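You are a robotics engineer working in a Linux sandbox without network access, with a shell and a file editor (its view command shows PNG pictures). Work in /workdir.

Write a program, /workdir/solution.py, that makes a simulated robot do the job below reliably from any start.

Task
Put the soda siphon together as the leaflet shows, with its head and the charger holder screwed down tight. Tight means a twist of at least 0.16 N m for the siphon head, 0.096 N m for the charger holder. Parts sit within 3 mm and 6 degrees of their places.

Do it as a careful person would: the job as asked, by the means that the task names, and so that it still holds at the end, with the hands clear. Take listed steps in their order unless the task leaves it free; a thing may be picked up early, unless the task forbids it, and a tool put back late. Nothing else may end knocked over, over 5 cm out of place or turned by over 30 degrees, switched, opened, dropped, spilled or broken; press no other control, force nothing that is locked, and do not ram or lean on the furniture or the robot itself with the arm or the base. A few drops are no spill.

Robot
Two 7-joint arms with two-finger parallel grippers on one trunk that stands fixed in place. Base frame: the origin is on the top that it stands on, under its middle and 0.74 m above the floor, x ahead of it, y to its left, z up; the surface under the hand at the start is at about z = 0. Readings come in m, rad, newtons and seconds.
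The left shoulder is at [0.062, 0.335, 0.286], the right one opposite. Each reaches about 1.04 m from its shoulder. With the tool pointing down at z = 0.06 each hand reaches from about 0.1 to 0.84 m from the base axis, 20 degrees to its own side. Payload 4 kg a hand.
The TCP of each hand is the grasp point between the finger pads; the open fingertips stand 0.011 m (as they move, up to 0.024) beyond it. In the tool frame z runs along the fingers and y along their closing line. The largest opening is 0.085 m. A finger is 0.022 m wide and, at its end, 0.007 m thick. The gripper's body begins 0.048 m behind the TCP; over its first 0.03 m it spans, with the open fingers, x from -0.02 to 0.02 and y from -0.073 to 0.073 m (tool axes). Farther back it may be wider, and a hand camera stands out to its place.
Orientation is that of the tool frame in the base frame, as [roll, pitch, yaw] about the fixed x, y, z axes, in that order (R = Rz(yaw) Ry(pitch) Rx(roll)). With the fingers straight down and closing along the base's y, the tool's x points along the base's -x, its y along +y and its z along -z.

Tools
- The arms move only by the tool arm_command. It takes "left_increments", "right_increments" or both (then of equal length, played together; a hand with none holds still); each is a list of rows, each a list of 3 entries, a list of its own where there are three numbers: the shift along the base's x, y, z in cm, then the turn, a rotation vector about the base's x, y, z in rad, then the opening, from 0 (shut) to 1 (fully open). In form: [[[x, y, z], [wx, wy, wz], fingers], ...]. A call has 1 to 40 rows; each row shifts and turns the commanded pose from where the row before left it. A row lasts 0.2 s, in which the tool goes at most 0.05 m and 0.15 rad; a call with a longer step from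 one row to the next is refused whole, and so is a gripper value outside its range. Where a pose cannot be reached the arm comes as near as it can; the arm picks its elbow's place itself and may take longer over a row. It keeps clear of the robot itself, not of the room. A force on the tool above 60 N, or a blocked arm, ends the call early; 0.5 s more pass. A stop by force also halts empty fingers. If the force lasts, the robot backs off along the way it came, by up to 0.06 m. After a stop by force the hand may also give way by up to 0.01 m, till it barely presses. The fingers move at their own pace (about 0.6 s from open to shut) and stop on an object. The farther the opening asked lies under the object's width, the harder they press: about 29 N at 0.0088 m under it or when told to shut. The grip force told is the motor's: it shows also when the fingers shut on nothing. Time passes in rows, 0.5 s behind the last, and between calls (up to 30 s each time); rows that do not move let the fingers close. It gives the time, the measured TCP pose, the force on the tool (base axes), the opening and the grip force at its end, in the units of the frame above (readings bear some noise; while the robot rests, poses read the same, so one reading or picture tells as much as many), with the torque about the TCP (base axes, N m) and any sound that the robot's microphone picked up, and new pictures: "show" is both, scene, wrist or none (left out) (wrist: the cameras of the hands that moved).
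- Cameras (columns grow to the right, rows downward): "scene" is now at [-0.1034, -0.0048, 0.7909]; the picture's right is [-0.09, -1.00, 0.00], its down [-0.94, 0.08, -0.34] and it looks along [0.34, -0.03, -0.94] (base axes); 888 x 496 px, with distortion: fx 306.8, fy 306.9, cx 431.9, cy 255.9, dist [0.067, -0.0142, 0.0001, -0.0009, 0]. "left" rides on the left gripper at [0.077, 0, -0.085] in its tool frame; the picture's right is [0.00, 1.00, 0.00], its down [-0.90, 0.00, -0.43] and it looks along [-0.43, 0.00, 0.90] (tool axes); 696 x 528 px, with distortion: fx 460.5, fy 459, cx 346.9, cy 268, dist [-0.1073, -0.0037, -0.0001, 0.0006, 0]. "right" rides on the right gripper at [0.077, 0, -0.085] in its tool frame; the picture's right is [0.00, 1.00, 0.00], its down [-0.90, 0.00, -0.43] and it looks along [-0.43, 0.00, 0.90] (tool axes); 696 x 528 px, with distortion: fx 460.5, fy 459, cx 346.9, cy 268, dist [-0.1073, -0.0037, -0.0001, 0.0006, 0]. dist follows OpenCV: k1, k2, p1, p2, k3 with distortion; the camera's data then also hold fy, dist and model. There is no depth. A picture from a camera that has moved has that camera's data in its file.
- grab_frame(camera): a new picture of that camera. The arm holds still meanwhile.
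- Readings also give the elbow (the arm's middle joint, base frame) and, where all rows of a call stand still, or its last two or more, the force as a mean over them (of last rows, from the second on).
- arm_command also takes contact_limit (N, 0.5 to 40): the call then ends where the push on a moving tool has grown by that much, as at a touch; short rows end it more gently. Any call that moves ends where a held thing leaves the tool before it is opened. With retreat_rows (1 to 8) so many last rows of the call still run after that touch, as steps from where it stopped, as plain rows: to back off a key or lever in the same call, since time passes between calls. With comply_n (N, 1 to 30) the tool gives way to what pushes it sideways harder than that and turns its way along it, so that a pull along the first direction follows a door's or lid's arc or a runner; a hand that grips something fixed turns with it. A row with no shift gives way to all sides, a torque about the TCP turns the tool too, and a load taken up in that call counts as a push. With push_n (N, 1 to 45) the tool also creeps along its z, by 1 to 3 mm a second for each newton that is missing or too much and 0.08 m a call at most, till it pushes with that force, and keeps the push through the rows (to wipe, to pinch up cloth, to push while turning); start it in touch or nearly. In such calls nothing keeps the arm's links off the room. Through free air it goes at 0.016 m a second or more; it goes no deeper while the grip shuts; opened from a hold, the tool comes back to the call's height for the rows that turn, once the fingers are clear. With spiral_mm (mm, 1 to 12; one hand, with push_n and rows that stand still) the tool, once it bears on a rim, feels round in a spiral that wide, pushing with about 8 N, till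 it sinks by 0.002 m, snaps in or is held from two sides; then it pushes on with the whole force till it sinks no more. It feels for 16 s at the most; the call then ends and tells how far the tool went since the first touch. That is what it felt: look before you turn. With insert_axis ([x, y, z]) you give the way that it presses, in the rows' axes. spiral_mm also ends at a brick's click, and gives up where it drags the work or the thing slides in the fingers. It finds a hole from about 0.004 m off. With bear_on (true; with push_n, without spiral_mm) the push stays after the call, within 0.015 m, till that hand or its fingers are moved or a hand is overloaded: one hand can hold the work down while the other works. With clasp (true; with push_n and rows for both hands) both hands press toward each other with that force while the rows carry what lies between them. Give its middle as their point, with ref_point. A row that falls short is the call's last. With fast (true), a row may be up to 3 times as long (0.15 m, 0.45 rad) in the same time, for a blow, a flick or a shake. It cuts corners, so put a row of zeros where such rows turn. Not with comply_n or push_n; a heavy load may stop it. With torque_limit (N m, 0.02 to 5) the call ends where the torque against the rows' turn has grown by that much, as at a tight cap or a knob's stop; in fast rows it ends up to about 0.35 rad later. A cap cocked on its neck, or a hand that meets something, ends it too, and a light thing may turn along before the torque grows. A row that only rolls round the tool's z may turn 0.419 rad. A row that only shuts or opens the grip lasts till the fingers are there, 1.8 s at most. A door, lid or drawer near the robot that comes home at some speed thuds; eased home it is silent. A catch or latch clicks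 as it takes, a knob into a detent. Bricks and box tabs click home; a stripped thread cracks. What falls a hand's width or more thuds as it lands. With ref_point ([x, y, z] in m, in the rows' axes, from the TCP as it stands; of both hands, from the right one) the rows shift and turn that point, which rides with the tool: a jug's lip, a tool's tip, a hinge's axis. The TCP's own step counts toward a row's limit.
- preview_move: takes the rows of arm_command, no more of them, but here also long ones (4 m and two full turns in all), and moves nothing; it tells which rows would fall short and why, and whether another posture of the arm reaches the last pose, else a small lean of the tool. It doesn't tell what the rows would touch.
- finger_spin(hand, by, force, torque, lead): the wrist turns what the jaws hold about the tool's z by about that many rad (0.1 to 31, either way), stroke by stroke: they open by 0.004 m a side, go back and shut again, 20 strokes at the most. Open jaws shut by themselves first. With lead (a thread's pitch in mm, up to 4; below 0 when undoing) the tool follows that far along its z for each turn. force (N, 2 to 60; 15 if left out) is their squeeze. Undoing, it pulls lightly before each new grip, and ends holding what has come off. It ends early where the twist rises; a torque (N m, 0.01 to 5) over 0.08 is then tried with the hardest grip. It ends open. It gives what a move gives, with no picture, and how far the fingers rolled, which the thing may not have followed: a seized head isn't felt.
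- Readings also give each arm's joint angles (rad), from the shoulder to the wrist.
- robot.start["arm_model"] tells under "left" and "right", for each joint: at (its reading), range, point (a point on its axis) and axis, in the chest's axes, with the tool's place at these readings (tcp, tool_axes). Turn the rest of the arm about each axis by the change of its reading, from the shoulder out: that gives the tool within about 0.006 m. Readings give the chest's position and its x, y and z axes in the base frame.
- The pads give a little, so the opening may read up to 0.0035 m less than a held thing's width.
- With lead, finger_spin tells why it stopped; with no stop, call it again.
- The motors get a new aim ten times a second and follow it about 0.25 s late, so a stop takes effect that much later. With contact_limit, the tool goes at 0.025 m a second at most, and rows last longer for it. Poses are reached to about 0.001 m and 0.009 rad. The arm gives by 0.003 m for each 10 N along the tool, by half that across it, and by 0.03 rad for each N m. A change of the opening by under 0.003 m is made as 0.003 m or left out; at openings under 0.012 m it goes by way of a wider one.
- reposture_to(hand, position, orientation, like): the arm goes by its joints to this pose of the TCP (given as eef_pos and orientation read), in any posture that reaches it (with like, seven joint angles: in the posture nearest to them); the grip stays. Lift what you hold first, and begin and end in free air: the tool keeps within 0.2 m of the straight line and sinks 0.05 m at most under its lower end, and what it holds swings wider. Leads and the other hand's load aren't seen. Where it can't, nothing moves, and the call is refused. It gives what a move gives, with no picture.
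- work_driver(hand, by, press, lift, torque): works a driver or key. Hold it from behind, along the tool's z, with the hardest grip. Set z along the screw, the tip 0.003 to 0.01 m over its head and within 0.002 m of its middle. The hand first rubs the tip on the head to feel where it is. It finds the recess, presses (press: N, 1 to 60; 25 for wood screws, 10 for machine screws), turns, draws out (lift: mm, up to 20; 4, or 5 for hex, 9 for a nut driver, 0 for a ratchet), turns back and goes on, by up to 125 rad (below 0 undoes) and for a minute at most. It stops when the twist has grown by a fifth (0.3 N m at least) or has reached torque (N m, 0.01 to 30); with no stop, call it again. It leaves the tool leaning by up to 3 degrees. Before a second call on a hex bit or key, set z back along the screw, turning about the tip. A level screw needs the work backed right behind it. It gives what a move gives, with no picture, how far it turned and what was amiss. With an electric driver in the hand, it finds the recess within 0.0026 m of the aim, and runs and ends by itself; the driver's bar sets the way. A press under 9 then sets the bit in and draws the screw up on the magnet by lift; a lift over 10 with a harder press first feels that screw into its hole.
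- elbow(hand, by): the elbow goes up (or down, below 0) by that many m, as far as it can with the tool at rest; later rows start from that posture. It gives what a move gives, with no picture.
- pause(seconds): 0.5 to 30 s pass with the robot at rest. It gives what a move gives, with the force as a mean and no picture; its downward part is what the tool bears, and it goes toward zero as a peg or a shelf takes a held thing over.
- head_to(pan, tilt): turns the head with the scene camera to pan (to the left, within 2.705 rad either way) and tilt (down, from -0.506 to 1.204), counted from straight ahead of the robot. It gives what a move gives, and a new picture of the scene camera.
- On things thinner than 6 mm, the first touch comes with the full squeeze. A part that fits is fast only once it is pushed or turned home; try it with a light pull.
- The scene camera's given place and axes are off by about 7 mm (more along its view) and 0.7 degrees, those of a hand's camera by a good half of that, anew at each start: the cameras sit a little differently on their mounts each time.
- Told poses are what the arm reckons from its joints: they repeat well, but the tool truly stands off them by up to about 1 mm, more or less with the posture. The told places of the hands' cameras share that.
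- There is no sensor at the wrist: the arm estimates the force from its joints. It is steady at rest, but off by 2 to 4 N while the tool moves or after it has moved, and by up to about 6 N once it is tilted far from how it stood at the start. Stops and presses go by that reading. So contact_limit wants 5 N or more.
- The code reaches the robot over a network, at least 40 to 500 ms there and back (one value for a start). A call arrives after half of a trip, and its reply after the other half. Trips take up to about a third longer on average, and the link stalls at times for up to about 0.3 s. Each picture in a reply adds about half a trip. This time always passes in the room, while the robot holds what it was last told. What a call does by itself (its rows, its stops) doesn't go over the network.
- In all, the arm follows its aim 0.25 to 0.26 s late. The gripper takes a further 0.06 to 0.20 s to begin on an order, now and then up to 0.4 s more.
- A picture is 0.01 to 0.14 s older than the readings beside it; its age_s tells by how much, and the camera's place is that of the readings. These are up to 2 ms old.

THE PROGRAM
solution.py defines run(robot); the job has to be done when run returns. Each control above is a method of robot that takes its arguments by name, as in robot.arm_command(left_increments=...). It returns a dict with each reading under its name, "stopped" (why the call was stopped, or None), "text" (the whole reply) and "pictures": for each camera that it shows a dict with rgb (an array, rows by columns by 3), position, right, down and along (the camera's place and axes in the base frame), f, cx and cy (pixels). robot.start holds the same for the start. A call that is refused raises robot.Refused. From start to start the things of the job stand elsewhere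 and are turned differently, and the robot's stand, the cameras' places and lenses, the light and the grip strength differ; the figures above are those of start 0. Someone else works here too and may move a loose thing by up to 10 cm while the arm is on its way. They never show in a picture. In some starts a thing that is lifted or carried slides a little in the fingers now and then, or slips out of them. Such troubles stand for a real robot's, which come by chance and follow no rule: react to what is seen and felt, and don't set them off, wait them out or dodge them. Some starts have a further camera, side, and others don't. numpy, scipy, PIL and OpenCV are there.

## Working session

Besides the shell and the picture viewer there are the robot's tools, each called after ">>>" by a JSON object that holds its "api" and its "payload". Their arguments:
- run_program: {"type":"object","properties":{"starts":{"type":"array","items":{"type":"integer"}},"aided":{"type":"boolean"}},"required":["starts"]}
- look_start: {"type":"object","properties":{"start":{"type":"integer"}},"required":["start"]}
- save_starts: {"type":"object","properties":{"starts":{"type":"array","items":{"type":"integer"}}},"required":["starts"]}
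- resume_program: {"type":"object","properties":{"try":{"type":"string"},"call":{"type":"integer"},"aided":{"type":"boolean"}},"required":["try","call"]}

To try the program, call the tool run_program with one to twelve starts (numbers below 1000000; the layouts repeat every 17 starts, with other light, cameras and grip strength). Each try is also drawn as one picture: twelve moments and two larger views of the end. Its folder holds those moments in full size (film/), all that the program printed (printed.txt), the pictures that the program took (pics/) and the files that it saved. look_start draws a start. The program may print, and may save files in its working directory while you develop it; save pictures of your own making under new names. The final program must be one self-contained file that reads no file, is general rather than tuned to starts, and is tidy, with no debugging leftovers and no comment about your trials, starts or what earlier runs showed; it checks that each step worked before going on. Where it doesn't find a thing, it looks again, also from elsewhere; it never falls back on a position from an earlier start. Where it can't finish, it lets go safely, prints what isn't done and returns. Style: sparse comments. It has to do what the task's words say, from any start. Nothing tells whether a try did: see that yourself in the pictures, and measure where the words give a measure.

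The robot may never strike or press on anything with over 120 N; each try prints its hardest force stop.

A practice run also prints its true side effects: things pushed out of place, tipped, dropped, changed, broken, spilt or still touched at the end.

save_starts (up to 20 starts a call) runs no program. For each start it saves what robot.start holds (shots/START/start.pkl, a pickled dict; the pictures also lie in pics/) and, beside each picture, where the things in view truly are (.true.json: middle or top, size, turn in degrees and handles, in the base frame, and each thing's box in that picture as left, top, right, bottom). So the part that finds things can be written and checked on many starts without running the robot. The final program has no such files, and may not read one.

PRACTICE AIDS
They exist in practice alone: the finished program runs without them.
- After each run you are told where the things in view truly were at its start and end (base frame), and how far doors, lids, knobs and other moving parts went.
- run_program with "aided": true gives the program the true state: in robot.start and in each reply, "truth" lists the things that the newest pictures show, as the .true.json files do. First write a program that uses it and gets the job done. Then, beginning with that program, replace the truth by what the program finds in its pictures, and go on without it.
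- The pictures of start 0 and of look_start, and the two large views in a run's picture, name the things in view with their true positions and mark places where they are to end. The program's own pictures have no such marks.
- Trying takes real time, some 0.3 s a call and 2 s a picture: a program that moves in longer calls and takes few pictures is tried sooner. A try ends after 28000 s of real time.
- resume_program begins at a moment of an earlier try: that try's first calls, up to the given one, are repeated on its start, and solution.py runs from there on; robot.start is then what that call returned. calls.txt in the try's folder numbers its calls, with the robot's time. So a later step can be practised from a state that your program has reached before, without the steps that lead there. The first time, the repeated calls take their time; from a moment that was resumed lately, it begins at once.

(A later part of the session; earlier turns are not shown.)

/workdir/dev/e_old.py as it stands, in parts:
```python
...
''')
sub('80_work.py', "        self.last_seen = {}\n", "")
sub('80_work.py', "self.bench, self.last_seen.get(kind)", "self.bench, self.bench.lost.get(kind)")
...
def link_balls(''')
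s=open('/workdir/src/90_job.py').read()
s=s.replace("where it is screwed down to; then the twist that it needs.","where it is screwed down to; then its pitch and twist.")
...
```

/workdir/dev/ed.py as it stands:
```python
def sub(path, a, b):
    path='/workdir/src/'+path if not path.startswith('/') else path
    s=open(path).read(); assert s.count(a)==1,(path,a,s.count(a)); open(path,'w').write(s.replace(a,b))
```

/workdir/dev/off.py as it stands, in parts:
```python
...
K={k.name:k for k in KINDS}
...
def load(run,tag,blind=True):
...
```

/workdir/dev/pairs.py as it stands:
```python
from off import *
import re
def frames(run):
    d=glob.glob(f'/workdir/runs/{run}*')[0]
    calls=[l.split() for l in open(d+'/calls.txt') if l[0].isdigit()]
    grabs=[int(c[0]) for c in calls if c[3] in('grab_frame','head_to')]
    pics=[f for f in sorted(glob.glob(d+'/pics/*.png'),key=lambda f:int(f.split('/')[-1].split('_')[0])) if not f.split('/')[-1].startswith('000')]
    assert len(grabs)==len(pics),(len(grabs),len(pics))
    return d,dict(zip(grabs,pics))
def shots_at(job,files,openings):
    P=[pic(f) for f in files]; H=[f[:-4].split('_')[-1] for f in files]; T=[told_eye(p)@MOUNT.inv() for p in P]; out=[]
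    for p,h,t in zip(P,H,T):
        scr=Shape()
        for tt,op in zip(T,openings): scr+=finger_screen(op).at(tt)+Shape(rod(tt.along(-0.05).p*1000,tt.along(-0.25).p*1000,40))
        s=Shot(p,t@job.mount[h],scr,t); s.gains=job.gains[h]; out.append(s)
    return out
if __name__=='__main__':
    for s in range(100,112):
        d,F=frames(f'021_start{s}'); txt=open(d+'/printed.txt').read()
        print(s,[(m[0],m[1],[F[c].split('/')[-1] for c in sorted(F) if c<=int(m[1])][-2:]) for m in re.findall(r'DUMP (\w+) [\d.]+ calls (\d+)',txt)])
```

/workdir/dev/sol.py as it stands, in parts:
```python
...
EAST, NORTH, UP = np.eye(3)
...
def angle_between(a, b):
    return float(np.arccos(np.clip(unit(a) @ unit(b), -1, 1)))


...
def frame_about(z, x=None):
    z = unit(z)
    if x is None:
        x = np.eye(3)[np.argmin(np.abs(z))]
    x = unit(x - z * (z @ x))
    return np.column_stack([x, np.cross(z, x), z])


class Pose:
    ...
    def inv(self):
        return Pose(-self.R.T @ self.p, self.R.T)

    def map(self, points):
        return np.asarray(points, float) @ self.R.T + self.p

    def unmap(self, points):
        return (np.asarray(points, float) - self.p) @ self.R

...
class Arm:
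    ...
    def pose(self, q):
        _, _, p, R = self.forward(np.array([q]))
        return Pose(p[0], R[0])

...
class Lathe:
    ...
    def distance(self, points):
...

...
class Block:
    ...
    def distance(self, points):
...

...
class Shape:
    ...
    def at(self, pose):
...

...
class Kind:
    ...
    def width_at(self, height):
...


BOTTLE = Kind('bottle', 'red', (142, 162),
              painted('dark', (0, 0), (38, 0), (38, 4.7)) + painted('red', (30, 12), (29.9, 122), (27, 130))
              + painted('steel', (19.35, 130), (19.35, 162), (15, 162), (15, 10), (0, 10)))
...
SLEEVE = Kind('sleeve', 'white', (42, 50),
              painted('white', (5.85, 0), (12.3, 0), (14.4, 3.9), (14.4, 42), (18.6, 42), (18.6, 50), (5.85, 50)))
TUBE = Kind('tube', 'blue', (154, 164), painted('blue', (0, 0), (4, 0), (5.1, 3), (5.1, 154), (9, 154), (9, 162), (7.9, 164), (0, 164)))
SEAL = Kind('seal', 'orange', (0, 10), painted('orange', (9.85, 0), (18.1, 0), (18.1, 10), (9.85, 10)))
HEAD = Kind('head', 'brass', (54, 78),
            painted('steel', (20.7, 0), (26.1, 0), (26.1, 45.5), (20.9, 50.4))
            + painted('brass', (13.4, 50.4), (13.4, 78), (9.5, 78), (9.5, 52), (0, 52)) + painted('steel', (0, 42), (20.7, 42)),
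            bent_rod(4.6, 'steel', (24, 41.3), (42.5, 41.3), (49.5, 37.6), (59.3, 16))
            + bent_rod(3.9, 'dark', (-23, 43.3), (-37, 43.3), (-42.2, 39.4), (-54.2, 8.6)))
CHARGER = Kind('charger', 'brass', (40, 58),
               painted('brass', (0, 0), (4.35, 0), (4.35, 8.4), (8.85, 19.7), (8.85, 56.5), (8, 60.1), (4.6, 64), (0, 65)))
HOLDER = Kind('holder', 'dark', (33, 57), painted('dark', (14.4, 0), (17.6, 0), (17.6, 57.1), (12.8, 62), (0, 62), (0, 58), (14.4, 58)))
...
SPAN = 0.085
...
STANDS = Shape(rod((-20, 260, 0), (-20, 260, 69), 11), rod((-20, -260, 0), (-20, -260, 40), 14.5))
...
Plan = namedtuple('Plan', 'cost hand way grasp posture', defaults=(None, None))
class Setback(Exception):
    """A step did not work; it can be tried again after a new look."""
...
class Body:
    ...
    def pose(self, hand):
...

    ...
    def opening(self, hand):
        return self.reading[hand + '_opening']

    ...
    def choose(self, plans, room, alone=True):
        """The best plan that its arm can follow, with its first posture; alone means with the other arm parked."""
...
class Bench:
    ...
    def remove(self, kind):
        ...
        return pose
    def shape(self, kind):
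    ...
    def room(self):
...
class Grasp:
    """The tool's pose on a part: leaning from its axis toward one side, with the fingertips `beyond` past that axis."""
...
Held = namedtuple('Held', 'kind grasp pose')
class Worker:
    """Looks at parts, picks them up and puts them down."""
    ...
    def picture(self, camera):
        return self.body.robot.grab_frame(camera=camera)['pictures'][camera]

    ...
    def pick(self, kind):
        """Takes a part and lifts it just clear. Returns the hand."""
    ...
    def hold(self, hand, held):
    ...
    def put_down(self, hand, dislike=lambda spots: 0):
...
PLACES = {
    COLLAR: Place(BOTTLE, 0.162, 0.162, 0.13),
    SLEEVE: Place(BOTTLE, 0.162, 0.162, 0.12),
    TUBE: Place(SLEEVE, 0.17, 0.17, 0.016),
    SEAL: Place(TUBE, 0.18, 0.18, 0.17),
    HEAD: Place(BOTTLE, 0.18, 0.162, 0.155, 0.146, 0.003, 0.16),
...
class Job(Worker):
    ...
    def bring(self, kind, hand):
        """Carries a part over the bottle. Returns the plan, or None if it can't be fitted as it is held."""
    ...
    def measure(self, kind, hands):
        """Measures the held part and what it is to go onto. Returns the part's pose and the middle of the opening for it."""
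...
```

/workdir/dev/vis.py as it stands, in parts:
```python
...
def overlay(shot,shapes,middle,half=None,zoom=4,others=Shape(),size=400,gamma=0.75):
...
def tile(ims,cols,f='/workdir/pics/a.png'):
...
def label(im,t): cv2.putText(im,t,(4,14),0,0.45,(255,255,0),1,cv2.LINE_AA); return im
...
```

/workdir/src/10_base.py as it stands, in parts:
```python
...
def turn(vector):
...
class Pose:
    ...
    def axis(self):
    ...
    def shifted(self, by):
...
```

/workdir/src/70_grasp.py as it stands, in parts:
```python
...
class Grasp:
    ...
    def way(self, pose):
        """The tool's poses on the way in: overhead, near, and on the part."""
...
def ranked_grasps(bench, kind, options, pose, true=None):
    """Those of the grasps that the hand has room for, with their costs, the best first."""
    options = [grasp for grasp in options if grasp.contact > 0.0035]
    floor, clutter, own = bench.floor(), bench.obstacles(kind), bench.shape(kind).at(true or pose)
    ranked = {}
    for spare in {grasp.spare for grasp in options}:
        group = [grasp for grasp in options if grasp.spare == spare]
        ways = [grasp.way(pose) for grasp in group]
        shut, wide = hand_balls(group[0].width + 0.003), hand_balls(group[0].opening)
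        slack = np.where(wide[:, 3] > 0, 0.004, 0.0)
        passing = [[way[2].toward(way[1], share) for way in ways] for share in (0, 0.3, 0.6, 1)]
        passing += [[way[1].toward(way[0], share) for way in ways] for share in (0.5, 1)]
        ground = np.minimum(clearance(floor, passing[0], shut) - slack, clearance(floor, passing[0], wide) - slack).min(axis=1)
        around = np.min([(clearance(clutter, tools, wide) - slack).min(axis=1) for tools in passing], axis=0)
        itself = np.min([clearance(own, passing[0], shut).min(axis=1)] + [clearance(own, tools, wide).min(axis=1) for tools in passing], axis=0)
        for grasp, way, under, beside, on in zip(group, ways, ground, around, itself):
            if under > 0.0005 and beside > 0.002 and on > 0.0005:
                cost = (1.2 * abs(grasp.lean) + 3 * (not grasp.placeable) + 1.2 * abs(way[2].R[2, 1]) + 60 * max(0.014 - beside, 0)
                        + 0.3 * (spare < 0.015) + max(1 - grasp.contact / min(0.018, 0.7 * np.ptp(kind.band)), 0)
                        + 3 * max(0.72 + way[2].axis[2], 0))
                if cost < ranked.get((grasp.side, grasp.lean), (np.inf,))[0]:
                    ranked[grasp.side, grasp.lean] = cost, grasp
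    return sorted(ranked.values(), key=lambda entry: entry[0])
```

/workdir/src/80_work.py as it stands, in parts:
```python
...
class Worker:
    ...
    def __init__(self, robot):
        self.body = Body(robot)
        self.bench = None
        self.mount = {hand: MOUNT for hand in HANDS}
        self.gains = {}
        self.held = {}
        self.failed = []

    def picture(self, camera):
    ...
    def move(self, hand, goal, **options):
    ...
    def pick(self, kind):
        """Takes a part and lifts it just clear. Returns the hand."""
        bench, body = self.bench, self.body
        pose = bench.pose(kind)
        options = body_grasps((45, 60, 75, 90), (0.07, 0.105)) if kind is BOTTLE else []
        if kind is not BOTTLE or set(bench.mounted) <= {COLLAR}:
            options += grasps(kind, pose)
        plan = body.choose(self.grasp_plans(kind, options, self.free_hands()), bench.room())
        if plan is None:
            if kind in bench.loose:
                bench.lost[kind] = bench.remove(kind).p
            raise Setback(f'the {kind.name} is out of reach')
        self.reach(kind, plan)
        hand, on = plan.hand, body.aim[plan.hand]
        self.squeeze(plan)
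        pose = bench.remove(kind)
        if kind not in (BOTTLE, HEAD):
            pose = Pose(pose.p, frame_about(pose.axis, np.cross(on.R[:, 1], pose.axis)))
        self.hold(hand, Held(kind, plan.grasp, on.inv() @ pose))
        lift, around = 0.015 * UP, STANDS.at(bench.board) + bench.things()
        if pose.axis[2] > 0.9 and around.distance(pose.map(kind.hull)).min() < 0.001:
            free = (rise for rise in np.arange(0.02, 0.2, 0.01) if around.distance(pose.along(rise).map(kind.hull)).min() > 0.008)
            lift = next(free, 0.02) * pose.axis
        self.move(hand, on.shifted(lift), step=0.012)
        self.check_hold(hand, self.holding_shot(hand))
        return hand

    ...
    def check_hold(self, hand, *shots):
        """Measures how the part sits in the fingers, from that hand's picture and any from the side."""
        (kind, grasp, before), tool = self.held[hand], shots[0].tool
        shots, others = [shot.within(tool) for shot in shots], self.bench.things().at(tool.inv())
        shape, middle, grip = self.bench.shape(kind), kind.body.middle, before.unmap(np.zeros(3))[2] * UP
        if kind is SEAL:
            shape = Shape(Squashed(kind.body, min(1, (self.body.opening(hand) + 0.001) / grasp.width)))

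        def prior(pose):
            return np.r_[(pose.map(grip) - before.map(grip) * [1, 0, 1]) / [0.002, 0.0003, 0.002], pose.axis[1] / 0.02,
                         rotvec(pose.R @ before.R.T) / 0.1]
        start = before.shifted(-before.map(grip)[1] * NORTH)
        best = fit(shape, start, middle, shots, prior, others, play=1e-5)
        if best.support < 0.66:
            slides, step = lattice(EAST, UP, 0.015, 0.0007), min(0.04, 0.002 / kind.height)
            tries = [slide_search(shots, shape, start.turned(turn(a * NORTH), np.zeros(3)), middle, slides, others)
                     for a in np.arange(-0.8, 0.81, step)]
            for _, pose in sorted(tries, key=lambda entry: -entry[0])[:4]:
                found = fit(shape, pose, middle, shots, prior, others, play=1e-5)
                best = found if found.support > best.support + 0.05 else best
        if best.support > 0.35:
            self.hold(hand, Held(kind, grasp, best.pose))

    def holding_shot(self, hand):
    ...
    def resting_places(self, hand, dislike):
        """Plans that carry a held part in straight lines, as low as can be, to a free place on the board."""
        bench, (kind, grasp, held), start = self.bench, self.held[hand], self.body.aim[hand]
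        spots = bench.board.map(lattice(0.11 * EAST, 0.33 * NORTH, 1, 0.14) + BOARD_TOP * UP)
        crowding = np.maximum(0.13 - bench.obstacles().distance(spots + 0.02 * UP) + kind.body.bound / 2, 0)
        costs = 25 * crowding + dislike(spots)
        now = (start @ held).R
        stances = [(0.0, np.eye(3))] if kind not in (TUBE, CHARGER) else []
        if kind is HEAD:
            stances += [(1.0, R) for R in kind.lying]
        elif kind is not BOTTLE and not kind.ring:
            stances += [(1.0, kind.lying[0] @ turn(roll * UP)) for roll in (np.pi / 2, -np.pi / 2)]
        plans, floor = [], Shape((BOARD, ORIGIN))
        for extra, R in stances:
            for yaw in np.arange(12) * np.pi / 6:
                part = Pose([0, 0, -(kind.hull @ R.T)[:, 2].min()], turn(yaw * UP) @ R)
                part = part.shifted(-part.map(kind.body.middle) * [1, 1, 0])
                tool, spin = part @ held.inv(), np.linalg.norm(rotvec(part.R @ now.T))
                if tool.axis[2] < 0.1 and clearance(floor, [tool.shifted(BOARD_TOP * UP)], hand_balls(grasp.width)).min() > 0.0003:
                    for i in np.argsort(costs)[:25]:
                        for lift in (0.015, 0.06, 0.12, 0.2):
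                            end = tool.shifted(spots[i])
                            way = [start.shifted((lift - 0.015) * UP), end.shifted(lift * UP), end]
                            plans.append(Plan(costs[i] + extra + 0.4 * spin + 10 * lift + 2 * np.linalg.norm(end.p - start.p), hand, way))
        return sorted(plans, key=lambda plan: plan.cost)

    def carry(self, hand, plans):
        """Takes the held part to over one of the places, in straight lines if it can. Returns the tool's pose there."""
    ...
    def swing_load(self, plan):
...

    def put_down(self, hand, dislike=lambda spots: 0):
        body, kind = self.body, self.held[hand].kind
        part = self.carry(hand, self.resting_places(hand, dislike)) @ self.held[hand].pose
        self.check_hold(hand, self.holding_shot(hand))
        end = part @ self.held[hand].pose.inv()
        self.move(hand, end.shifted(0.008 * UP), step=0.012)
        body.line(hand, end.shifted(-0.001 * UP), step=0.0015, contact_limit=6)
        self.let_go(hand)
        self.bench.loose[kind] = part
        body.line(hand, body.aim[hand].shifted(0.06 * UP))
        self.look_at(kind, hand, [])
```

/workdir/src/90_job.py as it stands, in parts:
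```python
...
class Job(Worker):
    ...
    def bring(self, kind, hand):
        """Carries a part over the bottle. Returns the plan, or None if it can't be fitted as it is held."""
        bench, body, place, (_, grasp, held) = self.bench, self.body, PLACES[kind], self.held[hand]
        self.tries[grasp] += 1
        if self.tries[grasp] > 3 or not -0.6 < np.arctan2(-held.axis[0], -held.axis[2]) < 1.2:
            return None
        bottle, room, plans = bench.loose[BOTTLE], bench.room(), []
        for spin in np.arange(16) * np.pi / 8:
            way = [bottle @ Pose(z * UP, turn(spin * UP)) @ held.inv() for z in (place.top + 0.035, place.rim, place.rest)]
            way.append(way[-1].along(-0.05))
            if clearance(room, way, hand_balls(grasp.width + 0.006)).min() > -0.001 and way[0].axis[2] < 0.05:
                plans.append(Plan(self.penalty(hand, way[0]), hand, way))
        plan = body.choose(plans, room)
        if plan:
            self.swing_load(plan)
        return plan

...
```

```bash
cd /workdir; cat > dev/t6.py <<'E'
from pairs import *
from vis import overlay,tile,label
import sol
order=list(PLACES); W={k:k.width_at(k.band.mean()) for k in order}
_fit=sol.fit; S=[]
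def fit(*a,**k):
    r=_fit(*a,**k); S.append(r.support); return r
sol.fit=fit
def replay(s,name,limit=9,ims=None):
    run=f'021_start{s}'; d,F=frames(run); txt=open(d+'/printed.txt').read(); k=K[name]
    calls=[l.split() for l in open(d+'/calls.txt') if l[0].isdigit()]
    job=load(run,order[order.index(k)-1].name,blind=False); B=job.bench; B.loose.pop(k,None); out=[]
    for n,x,y,z,tilt,t in re.findall(rf'meas {name} n(\d) off (\S+) (\S+) z (\S+) tilt (\S+).* t ([\d.]+)',txt)[:limit]:
        c=min((c for c in calls if c[3]!='grab_frame'),key=lambda c:abs(float(c[1])-float(t))); files=[F[i] for i in sorted(F) if i>int(c[0])][:int(n)]
        op=0.0315 if k is SEAL else W[k]-0.0015
        shots=shots_at(job,files,[op,SPAN]); hands=[f[:-4].split('_')[-1] for f in files]; h=hands[0]
        job.body.reading[h+'_opening']=op; job.shot=lambda cam:shots[hands.index(cam)]; job.gripping=lambda h:True
        if n=='1':
            tool=shots[0].tool; b=B.loose[BOTTLE]; p=b.map([float(x)/1000,float(y)/1000,float(z)/1000]); R=frame_about(b.axis,np.cross(tool.R[:,1],b.axis))
            job.hold(h,Held(k,Grasp(k,0,0,0,0.02),tool.inv()@Pose(p,R)))
        before=job.held[h].pose; t0=time.time()
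        ch=Worker.check_hold
        def check(hand,*sh): S.clear(); ch(job,hand,*sh); job.sup=max(S)
        job.check_hold=check
        try: part,mouth=job.measure(k,hands)
        except Setback as e: out.append(str(e)); break
        b=B.loose[BOTTLE]; o=b.R.T@(part.p-mouth)*1000
        out.append(f'[{x},{y} z{z} t{tilt}] -> {o[0]:.1f},{o[1]:.1f} z{b.unmap(part.p)[2]*1000:.1f} t{np.degrees(angle_between(part.axis,b.axis)):.1f} s{job.sup:.2f} m{np.linalg.norm(job.held[h].pose.p-before.p)*1000:.1f} {time.time()-t0:.0f}s')
        if ims is not None and n=='2': ims.append(label(overlay(shots[1],[k.shape.at(part),B.shape(BOTTLE).at(b)],mouth+0.01*UP,half=90),f'{s} {name}'))
    print(s,name,*out,sep='\n   ',flush=True)
if __name__=='__main__':
    ims=[]
    for a in sys.argv[1:]: s,name=a.split(':'); replay(int(s),name,ims=ims)
    tile(ims[:20],5,f'/workdir/pics/{sys.argv[1][:3]}.png')
E
cd dev; (python3 t6.py 101:tube 103:tube 107:charger > /tmp/a.txt &  python3 t6.py 106:seal 107:seal 103:sleeve 103:holder > /tmp/b.txt; wait); cat /tmp/a.txt /tmp/b.txt
```

```text
101
   tube
   [6.75,-1.35 z204.9 t2.26] -> 2.2,-0.3 z208.1 t0.5 s0.74 m5.7 1s
   [-0.63,0.69 z190.0 t0.36] -> -5.4,1.7 z189.2 t1.8 s0.78 m4.5 0s
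   [0.40,0.38 z179.6 t0.04] -> -5.4,1.7 z178.8 t1.8 s0.79 m0.1 0s
   [3.80,-0.57 z175.9 t1.38] -> -5.4,1.6 z175.4 t1.8 s0.79 m0.1 0s
   [0.99,0.83 z173.5 t0.39] -> -7.9,2.8 z173.5 t2.9 s0.79 m0.3 0s
   [3.06,-0.32 z173.3 t1.23] -> -9.4,2.7 z173.6 t3.4 s0.80 m0.1 0s
   [1.73,-0.08 z168.8 t0.56] -> -12.4,3.3 z169.7 t4.8 s0.80 m0.2 0s
   [-8.50,2.99 z182.7 t3.28] -> -13.2,3.9 z182.8 t4.9 s0.80 m0.3 0s
   [2.88,-1.73 z181.3 t0.90] -> -4.2,-0.3 z180.4 t1.5 s0.78 m0.2 0s
103
   tube
   [1.23,0.47 z206.1 t0.34] -> 1.5,0.3 z207.5 t0.2 s0.81 m2.0 0s
   [1.51,0.11 z190.8 t0.18] -> 1.5,0.1 z190.7 t0.2 s0.82 m2.0 0s
   [1.46,-0.01 z180.0 t0.16] -> 1.4,0.0 z179.8 t0.2 s0.83 m0.1 0s
   [0.42,0.01 z175.8 t0.16] -> 0.4,0.0 z175.6 t0.2 s0.82 m0.0 0s
   [4.05,-0.92 z164.3 t1.27] -> 1.0,0.4 z164.4 t0.2 s0.82 m0.1 0s
   [-0.36,-0.30 z14.8 t0.20] -> -0.4,-0.1 z14.7 t0.2 s0.85 m1.5 0s
107
   charger
   [-1.67,1.79 z258.1 t0.27] -> -1.5,1.7 z258.5 t0.3 s0.62 m2.2 0s
   [0.90,0.66 z244.9 t0.35] -> 1.0,0.6 z245.3 t0.5 s0.69 m0.8 0s
   [-0.12,1.42 z234.9 t0.39] -> -0.2,1.4 z234.8 t0.4 s0.69 m0.3 0s
   [0.85,1.00 z230.1 t0.42] -> 0.8,0.9 z230.3 t0.6 s0.63 m0.2 1s
   [0.76,1.09 z227.9 t0.47] -> 0.8,1.1 z227.9 t0.5 s0.61 m0.5 1s
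   [1.10,0.59 z227.3 t0.54] -> 0.8,0.7 z228.0 t0.4 s0.61 m0.4 1s
   [0.03,1.14 z219.2 t0.94] -> 0.1,1.1 z219.4 t1.0 s0.61 m0.3 1s
   [1.14,0.53 z196.0 t1.73] -> -0.2,0.3 z197.2 t0.6 s0.77 m0.4 0s
106
   seal
   [-0.40,-0.24 z212.9 t1.13] -> 3.1,0.7 z217.5 t1.2 s0.67 m5.7 0s
   [-0.80,0.21 z198.5 t1.86] -> 4.7,1.1 z206.2 t3.0 s0.62 m1.9 1s
   [-0.74,0.20 z188.5 t2.33] -> 5.7,1.0 z197.7 t3.1 s0.61 m0.2 1s
   [-0.35,-0.03 z185.2 t2.68] -> 6.8,1.1 z195.1 t3.1 s0.63 m0.3 1s
   [-1.09,-0.60 z173.4 t3.80] -> 7.0,1.9 z184.3 t3.4 s0.62 m0.2 1s
   [-6.96,-0.82 z162.2 t9.23] -> 6.7,1.3 z180.0 t2.5 s0.64 m0.1 1s
   [-5.84,-0.22 z193.4 t13.27] -> 7.1,1.3 z208.9 t2.2 s0.64 m0.1 1s
   [-0.13,0.46 z190.5 t0.29] -> 8.8,1.6 z208.5 t15.0 s0.62 m0.0 1s
   [-0.10,0.39 z186.2 t0.31] -> 8.8,1.6 z203.9 t15.1 s0.64 m0.1 1s
107
   seal
   [-1.05,-0.09 z213.4 t0.99] -> 4.6,-3.3 z219.5 t3.6 s0.52 m8.2 0s
   [4.69,-3.07 z206.4 t0.86] -> 4.6,-2.7 z205.8 t3.3 s0.54 m0.3 1s
   [-0.89,0.63 z190.3 t1.22] -> -0.4,0.8 z190.0 t2.2 s0.48 m0.4 1s
   [-0.99,0.68 z185.6 t1.68] -> -1.0,1.0 z185.3 t3.5 s0.55 m0.4 1s
   [-1.00,0.39 z184.1 t1.03] -> -0.6,0.8 z183.9 t2.3 s0.48 m0.4 1s
   [-1.20,0.78 z183.0 t1.24] -> -0.7,0.9 z182.7 t2.3 s0.48 m0.0 1s
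   [-0.56,0.44 z174.0 t2.28] -> -0.2,0.9 z173.8 t2.9 s0.42 m0.7 1s
   [-0.21,0.06 z170.8 t0.96] -> 0.1,0.6 z170.5 t2.2 s0.40 m0.6 1s
103
   sleeve
   [-0.63,-0.90 z196.2 t0.35] -> -0.6,-0.9 z196.2 t0.3 s0.67 m0.6 0s
   [1.14,0.29 z182.7 t0.39] -> 1.5,0.4 z182.5 t0.5 s0.53 m1.4 1s
   [0.27,-0.01 z171.0 t0.78] -> 0.3,-0.0 z170.9 t0.9 s0.64 m1.1 1s
   [0.88,-0.54 z168.1 t0.28] -> 0.9,-0.6 z168.0 t0.2 s0.65 m0.0 1s
   [0.86,-0.49 z165.9 t0.33] -> 0.9,-0.6 z165.8 t0.3 s0.66 m0.0 1s
   [0.87,-0.48 z164.9 t0.37] -> 0.9,-0.6 z164.8 t0.3 s0.64 m0.1 1s
   [0.41,-0.62 z155.9 t0.14] -> 0.5,-0.6 z155.9 t0.3 s0.63 m0.1 1s
   [0.11,-0.32 z119.8 t0.58] -> -1.1,-0.5 z103.8 t1.0 s0.75 m16.2 1s
103
   holder
   [-1.27,1.70 z298.3 t0.29] -> -1.3,1.7 z298.3 t0.2 s0.69 m2.6 0s
   [0.84,-2.21 z283.4 t1.00] -> 1.1,-2.1 z282.9 t0.8 s0.65 m2.2 1s
   [-0.44,-0.48 z266.6 t0.52] -> -0.3,-0.3 z266.0 t0.8 s0.63 m0.8 1s
   [-0.16,-0.73 z234.4 t0.73] -> -0.2,-0.6 z234.4 t0.8 s0.72 m1.3 0s
   [-0.32,0.10 z229.7 t0.29] -> -0.4,0.0 z229.8 t0.4 s0.68 m0.2 0s
   [-0.18,-0.18 z216.4 t0.23] -> -0.0,-1.1 z216.4 t0.6 s0.68 m0.4 0s
```

```bash
cd /workdir; PYTHONPATH=dev python3 - <<'E'
from ed import sub
sub('80_work.py','best = found if found.support > best.support + 0.05 else best','best = found if found.support * min(1, found.seen / max(best.seen, 0.1)) > best.support + 0.05 else best')
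E
dev/build.sh dev/dbg.py dev/x2.py; cd dev; sed -i 's/op=0.0315 if k is SEAL/op={106:0.0315}.get(s,0.0327) if k is SEAL/' t6.py; (python3 t6.py 107:seal 103:sleeve 100:sleeve 100:head > /tmp/a.txt &  python3 t6.py 105:sleeve 107:head 103:seal > /tmp/b.txt; wait); cat /tmp/a.txt /tmp/b.txt
```

```text
107
   seal
   [-1.05,-0.09 z213.4 t0.99] -> 2.1,-1.8 z216.6 t0.6 s0.56 m4.1 0s
   [4.69,-3.07 z206.4 t0.86] -> 4.7,-2.4 z205.7 t3.3 s0.48 m3.6 1s
   [-0.89,0.63 z190.3 t1.22] -> -0.6,1.3 z189.7 t2.4 s0.46 m0.2 1s
   [-0.99,0.68 z185.6 t1.68] -> -0.6,1.3 z185.1 t2.6 s0.46 m0.2 1s
   [-1.00,0.39 z184.1 t1.03] -> -0.8,1.4 z183.6 t2.4 s0.48 m0.2 1s
   [-1.20,0.78 z183.0 t1.24] -> -0.9,1.4 z182.5 t2.4 s0.47 m0.1 1s
   [-0.56,0.44 z174.0 t2.28] -> -0.5,0.5 z173.9 t2.3 s0.48 m1.1 1s
   [-0.21,0.06 z170.8 t0.96] -> -0.1,0.2 z170.6 t1.9 s0.47 m0.4 1s
103
   sleeve
   [-0.63,-0.90 z196.2 t0.35] -> -0.6,-0.9 z196.2 t0.3 s0.67 m0.6 0s
   [1.14,0.29 z182.7 t0.39] -> 1.5,0.4 z182.5 t0.5 s0.53 m1.4 1s
   [0.27,-0.01 z171.0 t0.78] -> 0.3,-0.0 z170.9 t0.9 s0.64 m1.1 1s
   [0.88,-0.54 z168.1 t0.28] -> 0.9,-0.6 z168.0 t0.2 s0.65 m0.0 1s
   [0.86,-0.49 z165.9 t0.33] -> 0.9,-0.6 z165.8 t0.3 s0.66 m0.0 1s
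   [0.87,-0.48 z164.9 t0.37] -> 0.9,-0.6 z164.8 t0.3 s0.64 m0.1 1s
   [0.41,-0.62 z155.9 t0.14] -> 0.5,-0.6 z155.9 t0.3 s0.63 m0.1 1s
   [0.11,-0.32 z119.8 t0.58] -> -0.6,-1.2 z119.8 t0.7 s0.75 m0.7 1s
100
   sleeve
   [0.16,0.12 z196.6 t0.32] -> 0.1,0.1 z196.6 t0.3 s0.65 m0.5 0s
   [0.25,0.34 z181.4 t0.58] -> 0.2,0.3 z181.7 t0.4 s0.60 m0.8 1s
   [0.05,0.13 z172.1 t0.21] -> 0.0,0.1 z172.3 t0.3 s0.64 m0.2 1s
   [0.25,0.35 z167.9 t0.35] -> 0.2,0.4 z168.0 t0.3 s0.65 m0.1 1s
   [0.91,0.63 z156.3 t0.63] -> 0.7,0.7 z156.4 t0.4 s0.61 m0.1 1s
   [0.42,0.31 z119.8 t0.36] -> 1.0,0.3 z120.0 t0.7 s0.57 m1.0 1s
100
   head
   [-0.24,0.05 z215.1 t0.94] -> -0.4,0.0 z215.2 t1.0 s0.53 m0.4 1s
   [-1.03,-1.05 z199.2 t0.48] -> -1.1,-1.1 z198.8 t0.6 s0.44 m0.5 2s
   [-0.05,0.11 z184.6 t0.03] -> -0.2,0.3 z184.6 t0.4 s0.43 m0.1 2s
   [0.10,0.03 z172.6 t0.16] -> 0.1,0.1 z172.6 t0.3 s0.42 m0.1 2s
   [-0.17,0.22 z168.3 t0.15] -> -0.4,0.4 z168.4 t0.3 s0.43 m0.2 2s
   [1.09,-0.69 z154.7 t0.71] -> 0.9,-0.5 z154.9 t0.3 s0.43 m1.2 2s
105
   sleeve
   [-1.04,-0.18 z196.4 t0.25] -> -1.0,-0.2 z196.4 t0.2 s0.76 m1.3 0s
   [0.12,-0.78 z181.8 t0.48] -> 1.1,-0.5 z181.6 t0.7 s0.54 m1.0 1s
   [0.30,-0.26 z172.3 t0.25] -> 1.2,0.1 z172.1 t0.1 s0.54 m0.2 1s
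   [0.98,-0.00 z167.3 t0.56] -> 1.1,0.0 z167.4 t0.3 s0.57 m0.2 1s
   [-0.81,-0.96 z166.1 t0.43] -> 0.2,-0.7 z165.8 t0.5 s0.52 m0.3 1s
   [0.92,-0.32 z164.7 t0.57] -> 0.9,-0.3 z164.7 t0.4 s0.61 m0.5 1s
   [0.69,-0.09 z155.9 t0.13] -> 0.8,0.0 z156.0 t0.4 s0.58 m0.3 1s
   [0.74,-0.21 z120.2 t0.52] -> 0.7,-0.2 z120.3 t0.5 s0.59 m0.1 1s
107
   head
   [1.22,-0.64 z214.4 t0.44] -> 1.5,-0.7 z214.2 t0.7 s0.45 m2.2 1s
   [-1.00,0.33 z199.7 t0.30] -> -1.2,0.2 z199.6 t0.2 s0.37 m0.1 2s
   [-1.57,0.46 z185.3 t0.88] -> -2.2,0.1 z185.1 t0.2 s0.36 m0.1 2s
   [-0.66,2.01 z170.7 t0.17] -> -0.6,1.8 z170.5 t0.4 s0.43 m0.0 2s
   [-0.28,0.38 z167.6 t0.17] -> -0.3,0.2 z167.4 t0.2 s0.43 m0.1 2s
   [-0.46,-0.36 z154.8 t0.50] -> -0.3,-0.4 z154.6 t0.7 s0.44 m0.1 2s
103
   seal
   [-0.54,-0.49 z214.2 t1.08] -> 0.6,1.4 z215.4 t0.5 s0.61 m2.6 0s
   [3.64,3.88 z203.8 t3.15] -> 3.7,3.9 z203.8 t2.6 s0.62 m4.1 1s
   [0.47,-0.53 z189.8 t0.69] -> 0.5,-0.7 z189.7 t0.8 s0.61 m0.2 1s
   [0.34,-0.50 z185.8 t0.34] -> 0.4,-0.7 z185.7 t1.2 s0.61 m0.2 1s
   [0.38,-0.52 z183.7 t0.70] -> 0.4,-0.8 z183.6 t0.9 s0.62 m0.0 1s
   [0.41,-0.56 z182.7 t0.68] -> 0.4,-0.8 z182.6 t0.9 s0.62 m0.0 1s
   [-0.61,-0.83 z173.7 t1.50] -> -1.2,-0.5 z173.7 t3.3 s0.51 m1.2 1s
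   [0.53,-1.54 z170.5 t1.35] -> -0.2,-0.8 z170.4 t3.1 s0.50 m0.2 1s
```

View /workdir/pics/107.png

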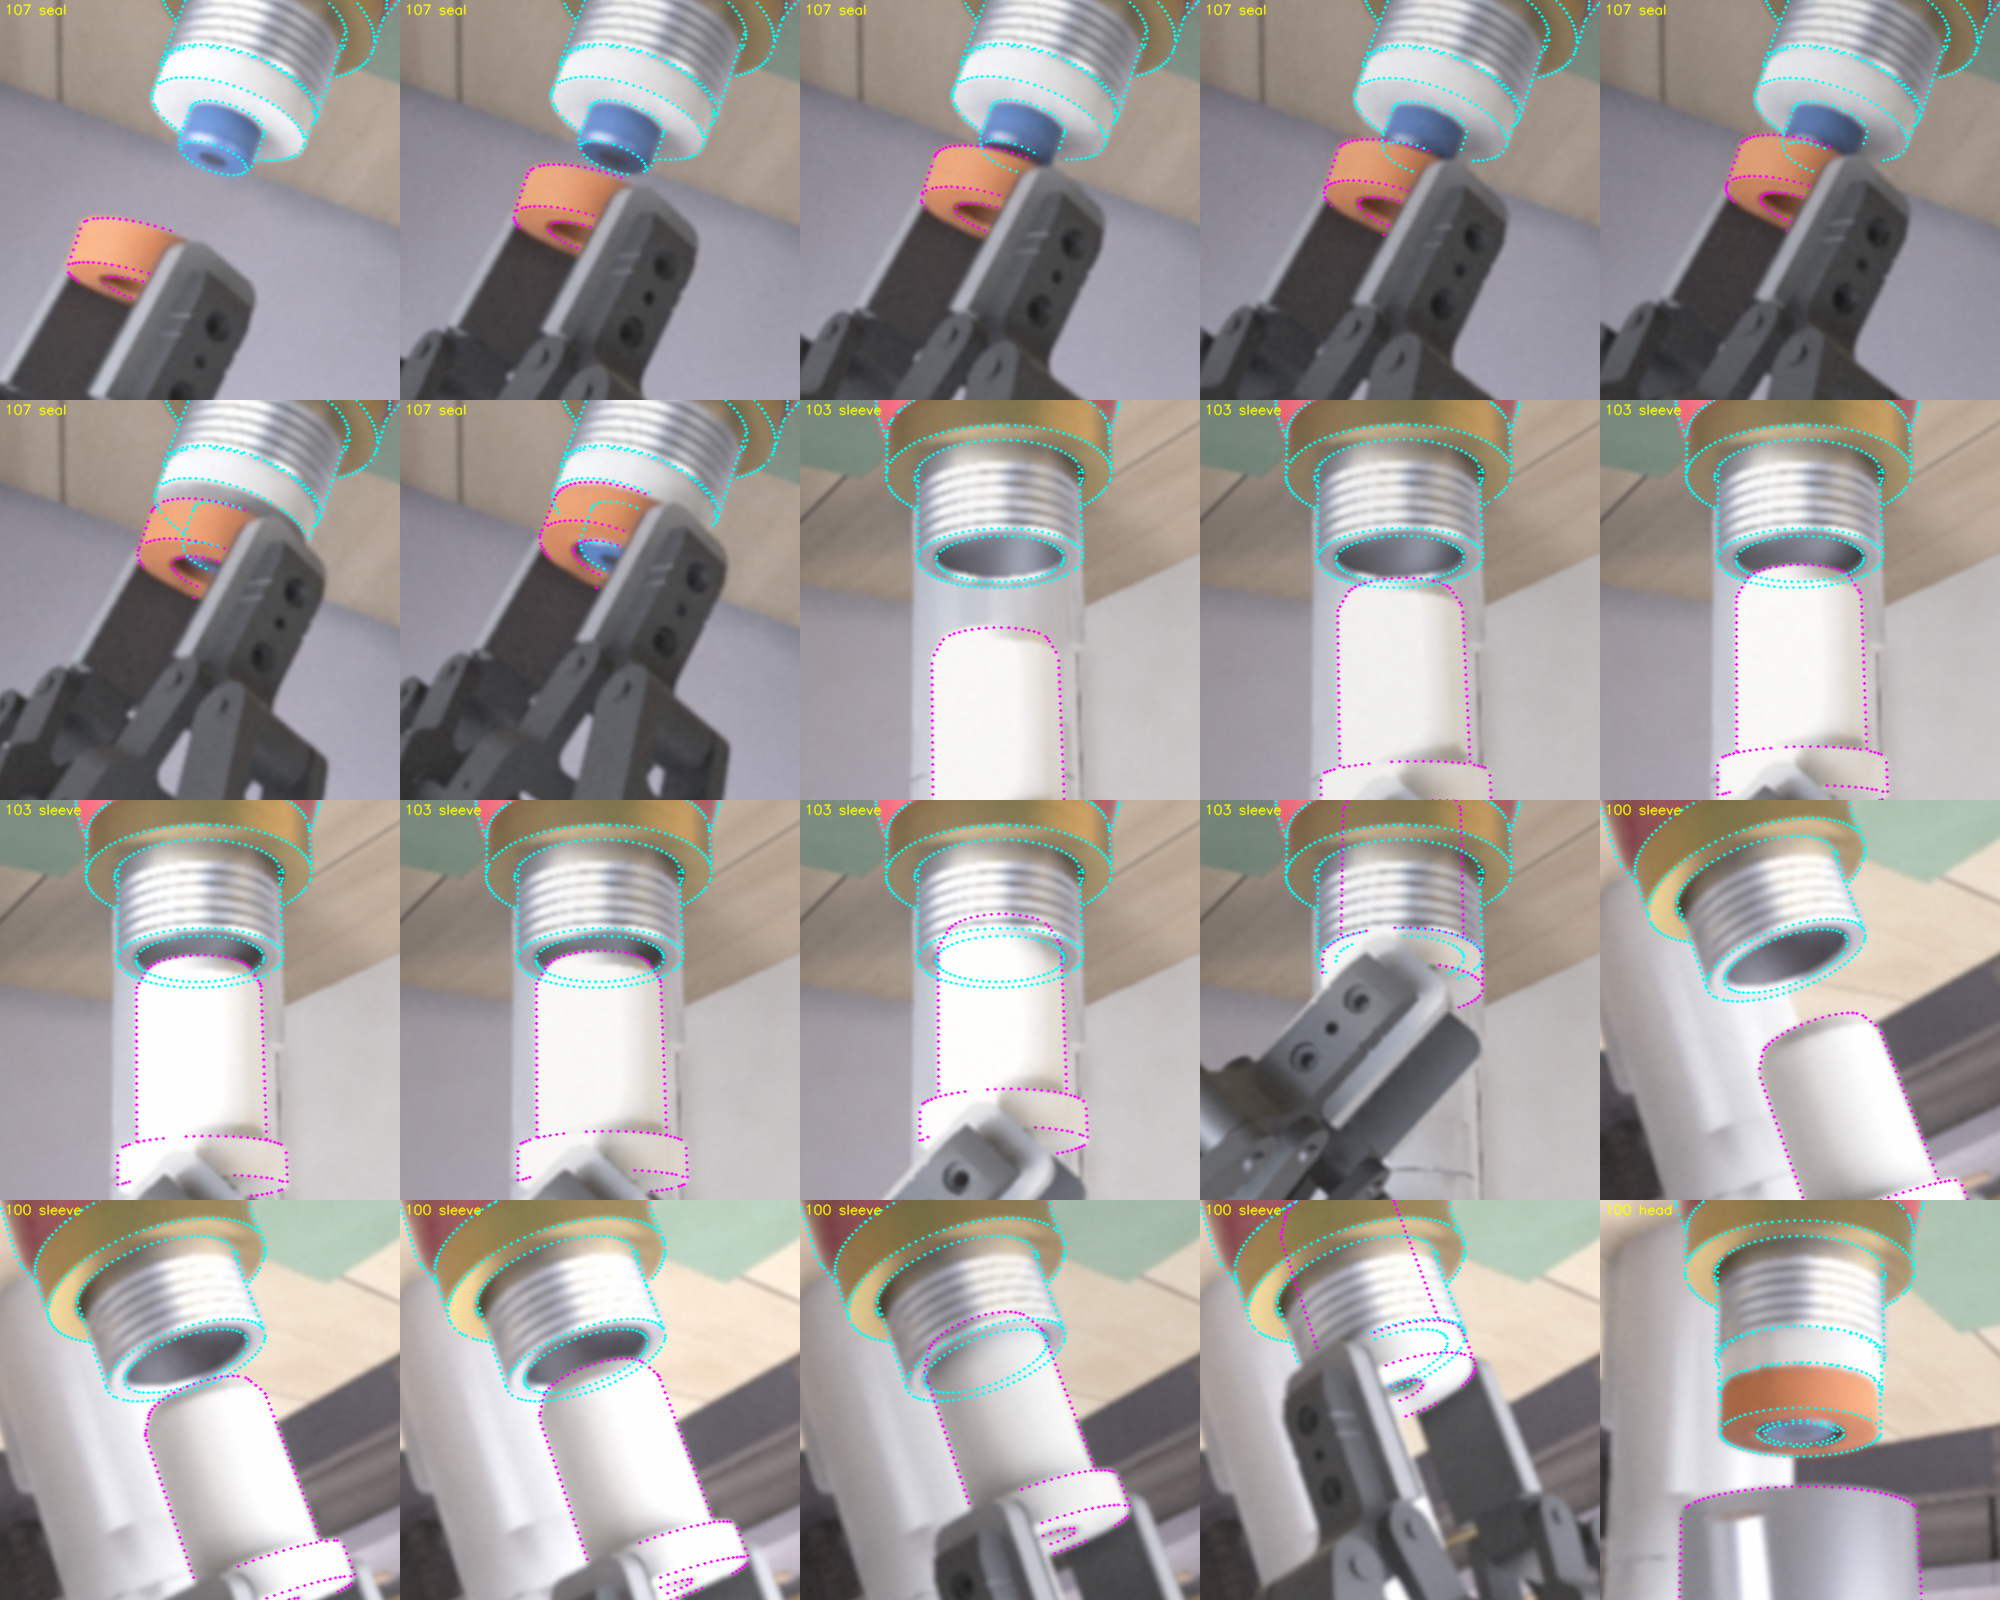

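```bash
cd /workdir; cat > dev/t1.py <<'E'
from off import *
order=list(PLACES)
for s in map(int,sys.argv[1:]):
  for state,k in (('charger',HOLDER),('seal',HEAD),('collar',SLEEVE),('head',CHARGER),('sleeve',TUBE),('tube',SEAL)):
    try: job=load(f'021_start{s}',state)
    except IndexError: continue
    B=job.bench; body=job.body; job.holding_shot=lambda h:None; out=[]; t0=time.time()
    sl=job.swing_load
    job.swing_load=lambda p:(out.append('swing'),sl(p))
    if k not in B.loose: continue
    try:
        for i in range(2):
            h=job.pick(k); out.append(f'{h[0]}{np.degrees(job.held[h].grasp.lean):.0f}')
            if i==0: job.put_down(h); out.append(f'down {B.loose[k].axis[2]:.1f}')
        out.append(bool(job.bring(k,h)))
    except Setback as e: out.append('!! '+str(e))
    print(s,k.name,out,f'{time.time()-t0:.0f}s',flush=True)
E
cd dev; (python3 t1.py 108 100 103 106 110 > /tmp/a.txt &  python3 t1.py 111 101 105 107 109 > /tmp/b.txt; wait); cat /tmp/a.txt /tmp/b.txt
```

```text
108 holder ['r-110', 'down 0.0', 'r-110', False] 2s
108 head ['r45', 'down 1.0', 'r25', 'swing', True] 3s
108 sleeve ['l0', 'down 1.0', 'l0', 'swing', True] 2s
108 charger ['r0', '!! no place to put the charger down'] 2s
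108 tube ['l0', '!! no place to put the tube down'] 1s
108 seal ['l-12', 'down 1.0', 'l0', 'swing', True] 5s
100 holder ['l-75', 'swing', 'down 0.0', 'l60', 'swing', True] 15s
100 head ['r45', 'down 1.0', 'l0', 'swing', True] 13s
100 sleeve ['r0', 'down 1.0', 'r0', 'swing', True] 2s
100 charger ['r-12', '!! no place to put the charger down'] 2s
100 tube ['l0', '!! no place to put the tube down'] 1s
100 seal ['l35', 'down 1.0', 'l0', 'swing', True] 3s
103 holder ['r60', 'down 0.0', 'r60', 'swing', True] 2s
103 head ['l60', 'down 0.0', 'l60', 'swing', True] 1s
103 sleeve ['l45', 'down 1.0', 'l0', 'swing', True] 3s
103 charger ['r12', '!! no place to put the charger down'] 2s
103 tube ['l0', '!! no place to put the tube down'] 1s
103 seal ['l25', 'down 1.0', 'r0', 'swing', True] 6s
106 holder ['r60', 'down 0.0', 'r60', 'swing', True] 2s
106 head ['l60', 'down 1.0', 'l25', 'swing', True] 5s
106 sleeve ['r0', 'down 1.0', 'l0', 'swing', True] 2s
106 charger ['r0', '!! no place to put the charger down'] 2s
106 tube ['l0', '!! no place to put the tube down'] 1s
106 seal ['r0', 'down 1.0', 'r0', 'swing', True] 3s
110 holder ['r60', 'down 0.0', 'r60', 'swing', True] 2s
110 head ['l60', 'swing', 'down 0.0', 'l60', 'swing', True] 38s
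110 sleeve ['r0', 'down 1.0', 'r0', 'swing', True] 2s
110 charger ['r0', '!! no place to put the charger down'] 2s
110 tube ['l0', '!! no place to put the tube down'] 1s
110 seal ['l45', 'down 1.0', 'l12', 'swing', True] 3s
111 holder ['r110', 'down 0.0', 'l60', 'swing', True] 2s
111 head ['r60', 'down 0.0', 'l60', 'swing', True] 11s
111 sleeve ['r45', 'down 0.1', 'r45', 'swing', True] 4s
111 charger ['r-12', '!! no place to put the charger down'] 2s
111 tube ['l0', '!! no place to put the tube down'] 1s
111 seal ['l-25', 'down 1.0', 'l0', 'swing', True] 3s
101 holder ['r60', 'down 0.0', 'r60', 'swing', True] 2s
101 head ['r60', 'down 0.0', 'r60', 'swing', True] 2s
101 sleeve ['r0', 'down 1.0', 'r0', 'swing', True] 2s
101 charger ['r-12', '!! no place to put the charger down'] 2s
101 tube ['l0', '!! no place to put the tube down'] 1s
101 seal ['l25', 'down 1.0', 'l25', 'swing', True] 3s
105 head ['r90', 'down 0.0', 'l45', 'swing', True] 3s
105 sleeve ['l45', 'down 1.0', 'l0', 'swing', True] 2s
105 tube ['l0', '!! no place to put the tube down'] 1s
105 seal ['r0', 'down 1.0', 'l0', 'swing', True] 3s
107 holder ['r60', 'down 0.0', 'r60', 'swing', True] 3s
107 head ['l60', 'down 0.0', 'l60', 'swing', True] 2s
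107 sleeve ['l0', 'down 1.0', 'l0', 'swing', True] 2s
107 charger ['r0', '!! no place to put the charger down'] 1s
107 tube ['l0', '!! no place to put the tube down'] 1s
107 seal ['l-12', 'down 1.0', 'l-25', 'swing', True] 3s
109 holder ['l60', 'down 0.0', 'l60', 'swing', True] 1s
109 head ['r60', 'down 0.0', 'r60', 'swing', True] 1s
109 sleeve ['l0', 'down 1.0', 'l0', 'swing', True] 2s
109 charger ['r0', '!! no place to put the charger down'] 1s
109 tube ['l0', '!! no place to put the tube down'] 1s
109 seal ['l45', 'down 1.0', 'l0', 'swing', True] 3s
```

```bash
cd /workdir; cat > /tmp/e.py <<'E'
from ed import sub
sub('70_grasp.py','3 * (not grasp.placeable)','5 * (not grasp.placeable)')
sub('80_work.py','''plans.append(Plan(costs[i] + extra + 0.4 * spin + 10 * lift + 2 * np.linalg.norm(end.p - start.p), hand, way))''',
'''cost = costs[i] + extra + 0.4 * spin + 1.5 * part.axis[0] + 10 * lift + 2 * np.linalg.norm(end.p - start.p)
                            plans.append(Plan(cost, hand, way))''')
sub('80_work.py','stances += [(1.0, R) for R in kind.lying]','stances += [(2.5, R) for R in kind.lying]')
sub('80_work.py','stances += [(1.0, kind.lying[0] @','stances += [(2.5, kind.lying[0] @')
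sub('80_work.py','''        self.held = {}
''','''        self.held = {}
        self.stood = {}
''')
sub('80_work.py','''        pose = bench.remove(kind)
        if kind not in (BOTTLE, HEAD):
            pose = Pose(pose.p, frame_about(pose.axis, np.cross(on.R[:, 1], pose.axis)))
''','''        pose = bench.remove(kind)
        if kind not in (BOTTLE, HEAD):
            pose = Pose(pose.p, frame_about(pose.axis, np.cross(on.R[:, 1], pose.axis)))
        if STANDS.at(bench.board).distance(pose.map(kind.hull)).min() < -0.003:
            self.stood[kind] = pose
''')
sub('80_work.py','''    def put_down(self, hand, dislike=lambda spots: 0):
        body, kind = self.body, self.held[hand].kind
        part = self.carry(hand, self.resting_places(hand, dislike)) @ self.held[hand].pose
        self.check_hold(hand, self.holding_shot(hand))
        end = part @ self.held[hand].pose.inv()
        self.move(hand, end.shifted(0.008 * UP), step=0.012)
''','''    def carry_to_stand(self, hand):
        """Takes the held part to over the stand that it came from. Returns the tool's pose for it in there."""
        kind, _, held = self.held[hand]
        ends = [self.stood[kind] @ Pose(np.zeros(3), turn(spin * UP)) @ held.inv() for spin in np.arange(8) * np.pi / 4]
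        plan = self.body.choose([Plan(0, hand, [end.shifted(0.085 * UP), end]) for end in ends], self.bench.room())
        if plan is None:
            raise Setback(f'no way to the stand of the {kind.name}')
        self.swing_load(plan)
        return plan.way[1]

    def put_down(self, hand, dislike=lambda spots: 0):
        body, (kind, _, held) = self.body, self.held[hand]
        to_stand = kind in self.stood and -held.axis[2] > 0.85
        part = (self.carry_to_stand(hand) if to_stand else self.carry(hand, self.resting_places(hand, dislike))) @ held
        self.check_hold(hand, self.holding_shot(hand))
        end = part @ self.held[hand].pose.inv()
        self.move(hand, end.shifted((body.aim[hand].p - end.p) * UP))
        self.move(hand, end.shifted(0.008 * UP), step=0.005, contact_limit=8)
''')
sub('90_job.py','self.tries[grasp] > 3 or','self.tries[grasp] % 4 == 0 or')
E
PYTHONPATH=dev python3 /tmp/e.py; dev/build.sh dev/dbg.py dev/x2.py; cd dev;  (python3 t1.py 108 100 103  > /tmp/a.txt &  python3 t1.py 111 101 105 110 > /tmp/b.txt; wait); cat /tmp/a.txt /tmp/b.txt | sed "s/'swing', True/OK/" | grep -v seal
```

```text
108 holder ['r-110', 'down 0.0', 'r-110', False] 2s
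108 head ['r45', 'down 1.0', 'r25', OK] 3s
108 sleeve ['l0', 'down 1.0', 'l0', OK] 1s
108 charger ['r0', '!! no place to put the charger down'] 2s
108 tube ['l0', 'swing', 'down 1.0', 'l0', OK] 2s
100 holder ['l-75', 'swing', 'down 0.0', 'l60', OK] 14s
100 head ['r45', 'down 1.0', 'l0', OK] 12s
100 sleeve ['r0', 'down 1.0', 'r0', OK] 2s
100 charger ['r-12', '!! no place to put the charger down'] 2s
100 tube ['l0', 'swing', 'down 1.0', 'l0', OK] 2s
103 holder ['r60', 'down 1.0', 'r25', OK] 3s
103 head ['l60', 'down 0.0', 'l60', OK] 2s
103 sleeve ['l45', 'down 1.0', 'l0', OK] 3s
103 charger ['r12', '!! no place to put the charger down'] 2s
103 tube ['l0', 'swing', 'down 1.0', 'l0', OK] 2s
111 holder ['r110', 'down 0.0', 'r45', OK] 2s
111 head ['r60', 'down 1.0', 'l25', OK] 9s
111 sleeve ['r45', 'down 1.0', 'l-12', OK] 4s
111 charger ['r-12', '!! no place to put the charger down'] 2s
111 tube ['l0', 'swing', 'down 1.0', 'l0', OK] 2s
101 holder ['r60', 'down 1.0', 'r12', OK] 3s
101 head ['r60', 'down 1.0', 'r-12', OK] 4s
101 sleeve ['r0', 'down 1.0', 'r0', OK] 2s
101 charger ['r-12', '!! no place to put the charger down'] 2s
101 tube ['l0', 'swing', 'down 1.0', 'l0', OK] 2s
105 head ['r90', 'down 0.0', 'r60', OK] 3s
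105 sleeve ['l45', 'down 1.0', 'l0', OK] 2s
105 tube ['l0', 'swing', 'down 1.0', 'l0', OK] 2s
110 holder ['r60', 'down 1.0', 'r12', OK] 4s
110 head ['l60', 'swing', 'down 0.0', 'l60', OK] 37s
110 sleeve ['r0', 'down 1.0', 'r0', OK] 2s
110 charger ['r0', '!! no place to put the charger down'] 2s
110 tube ['l0', 'swing', 'down 1.0', 'l0', OK] 2s
```

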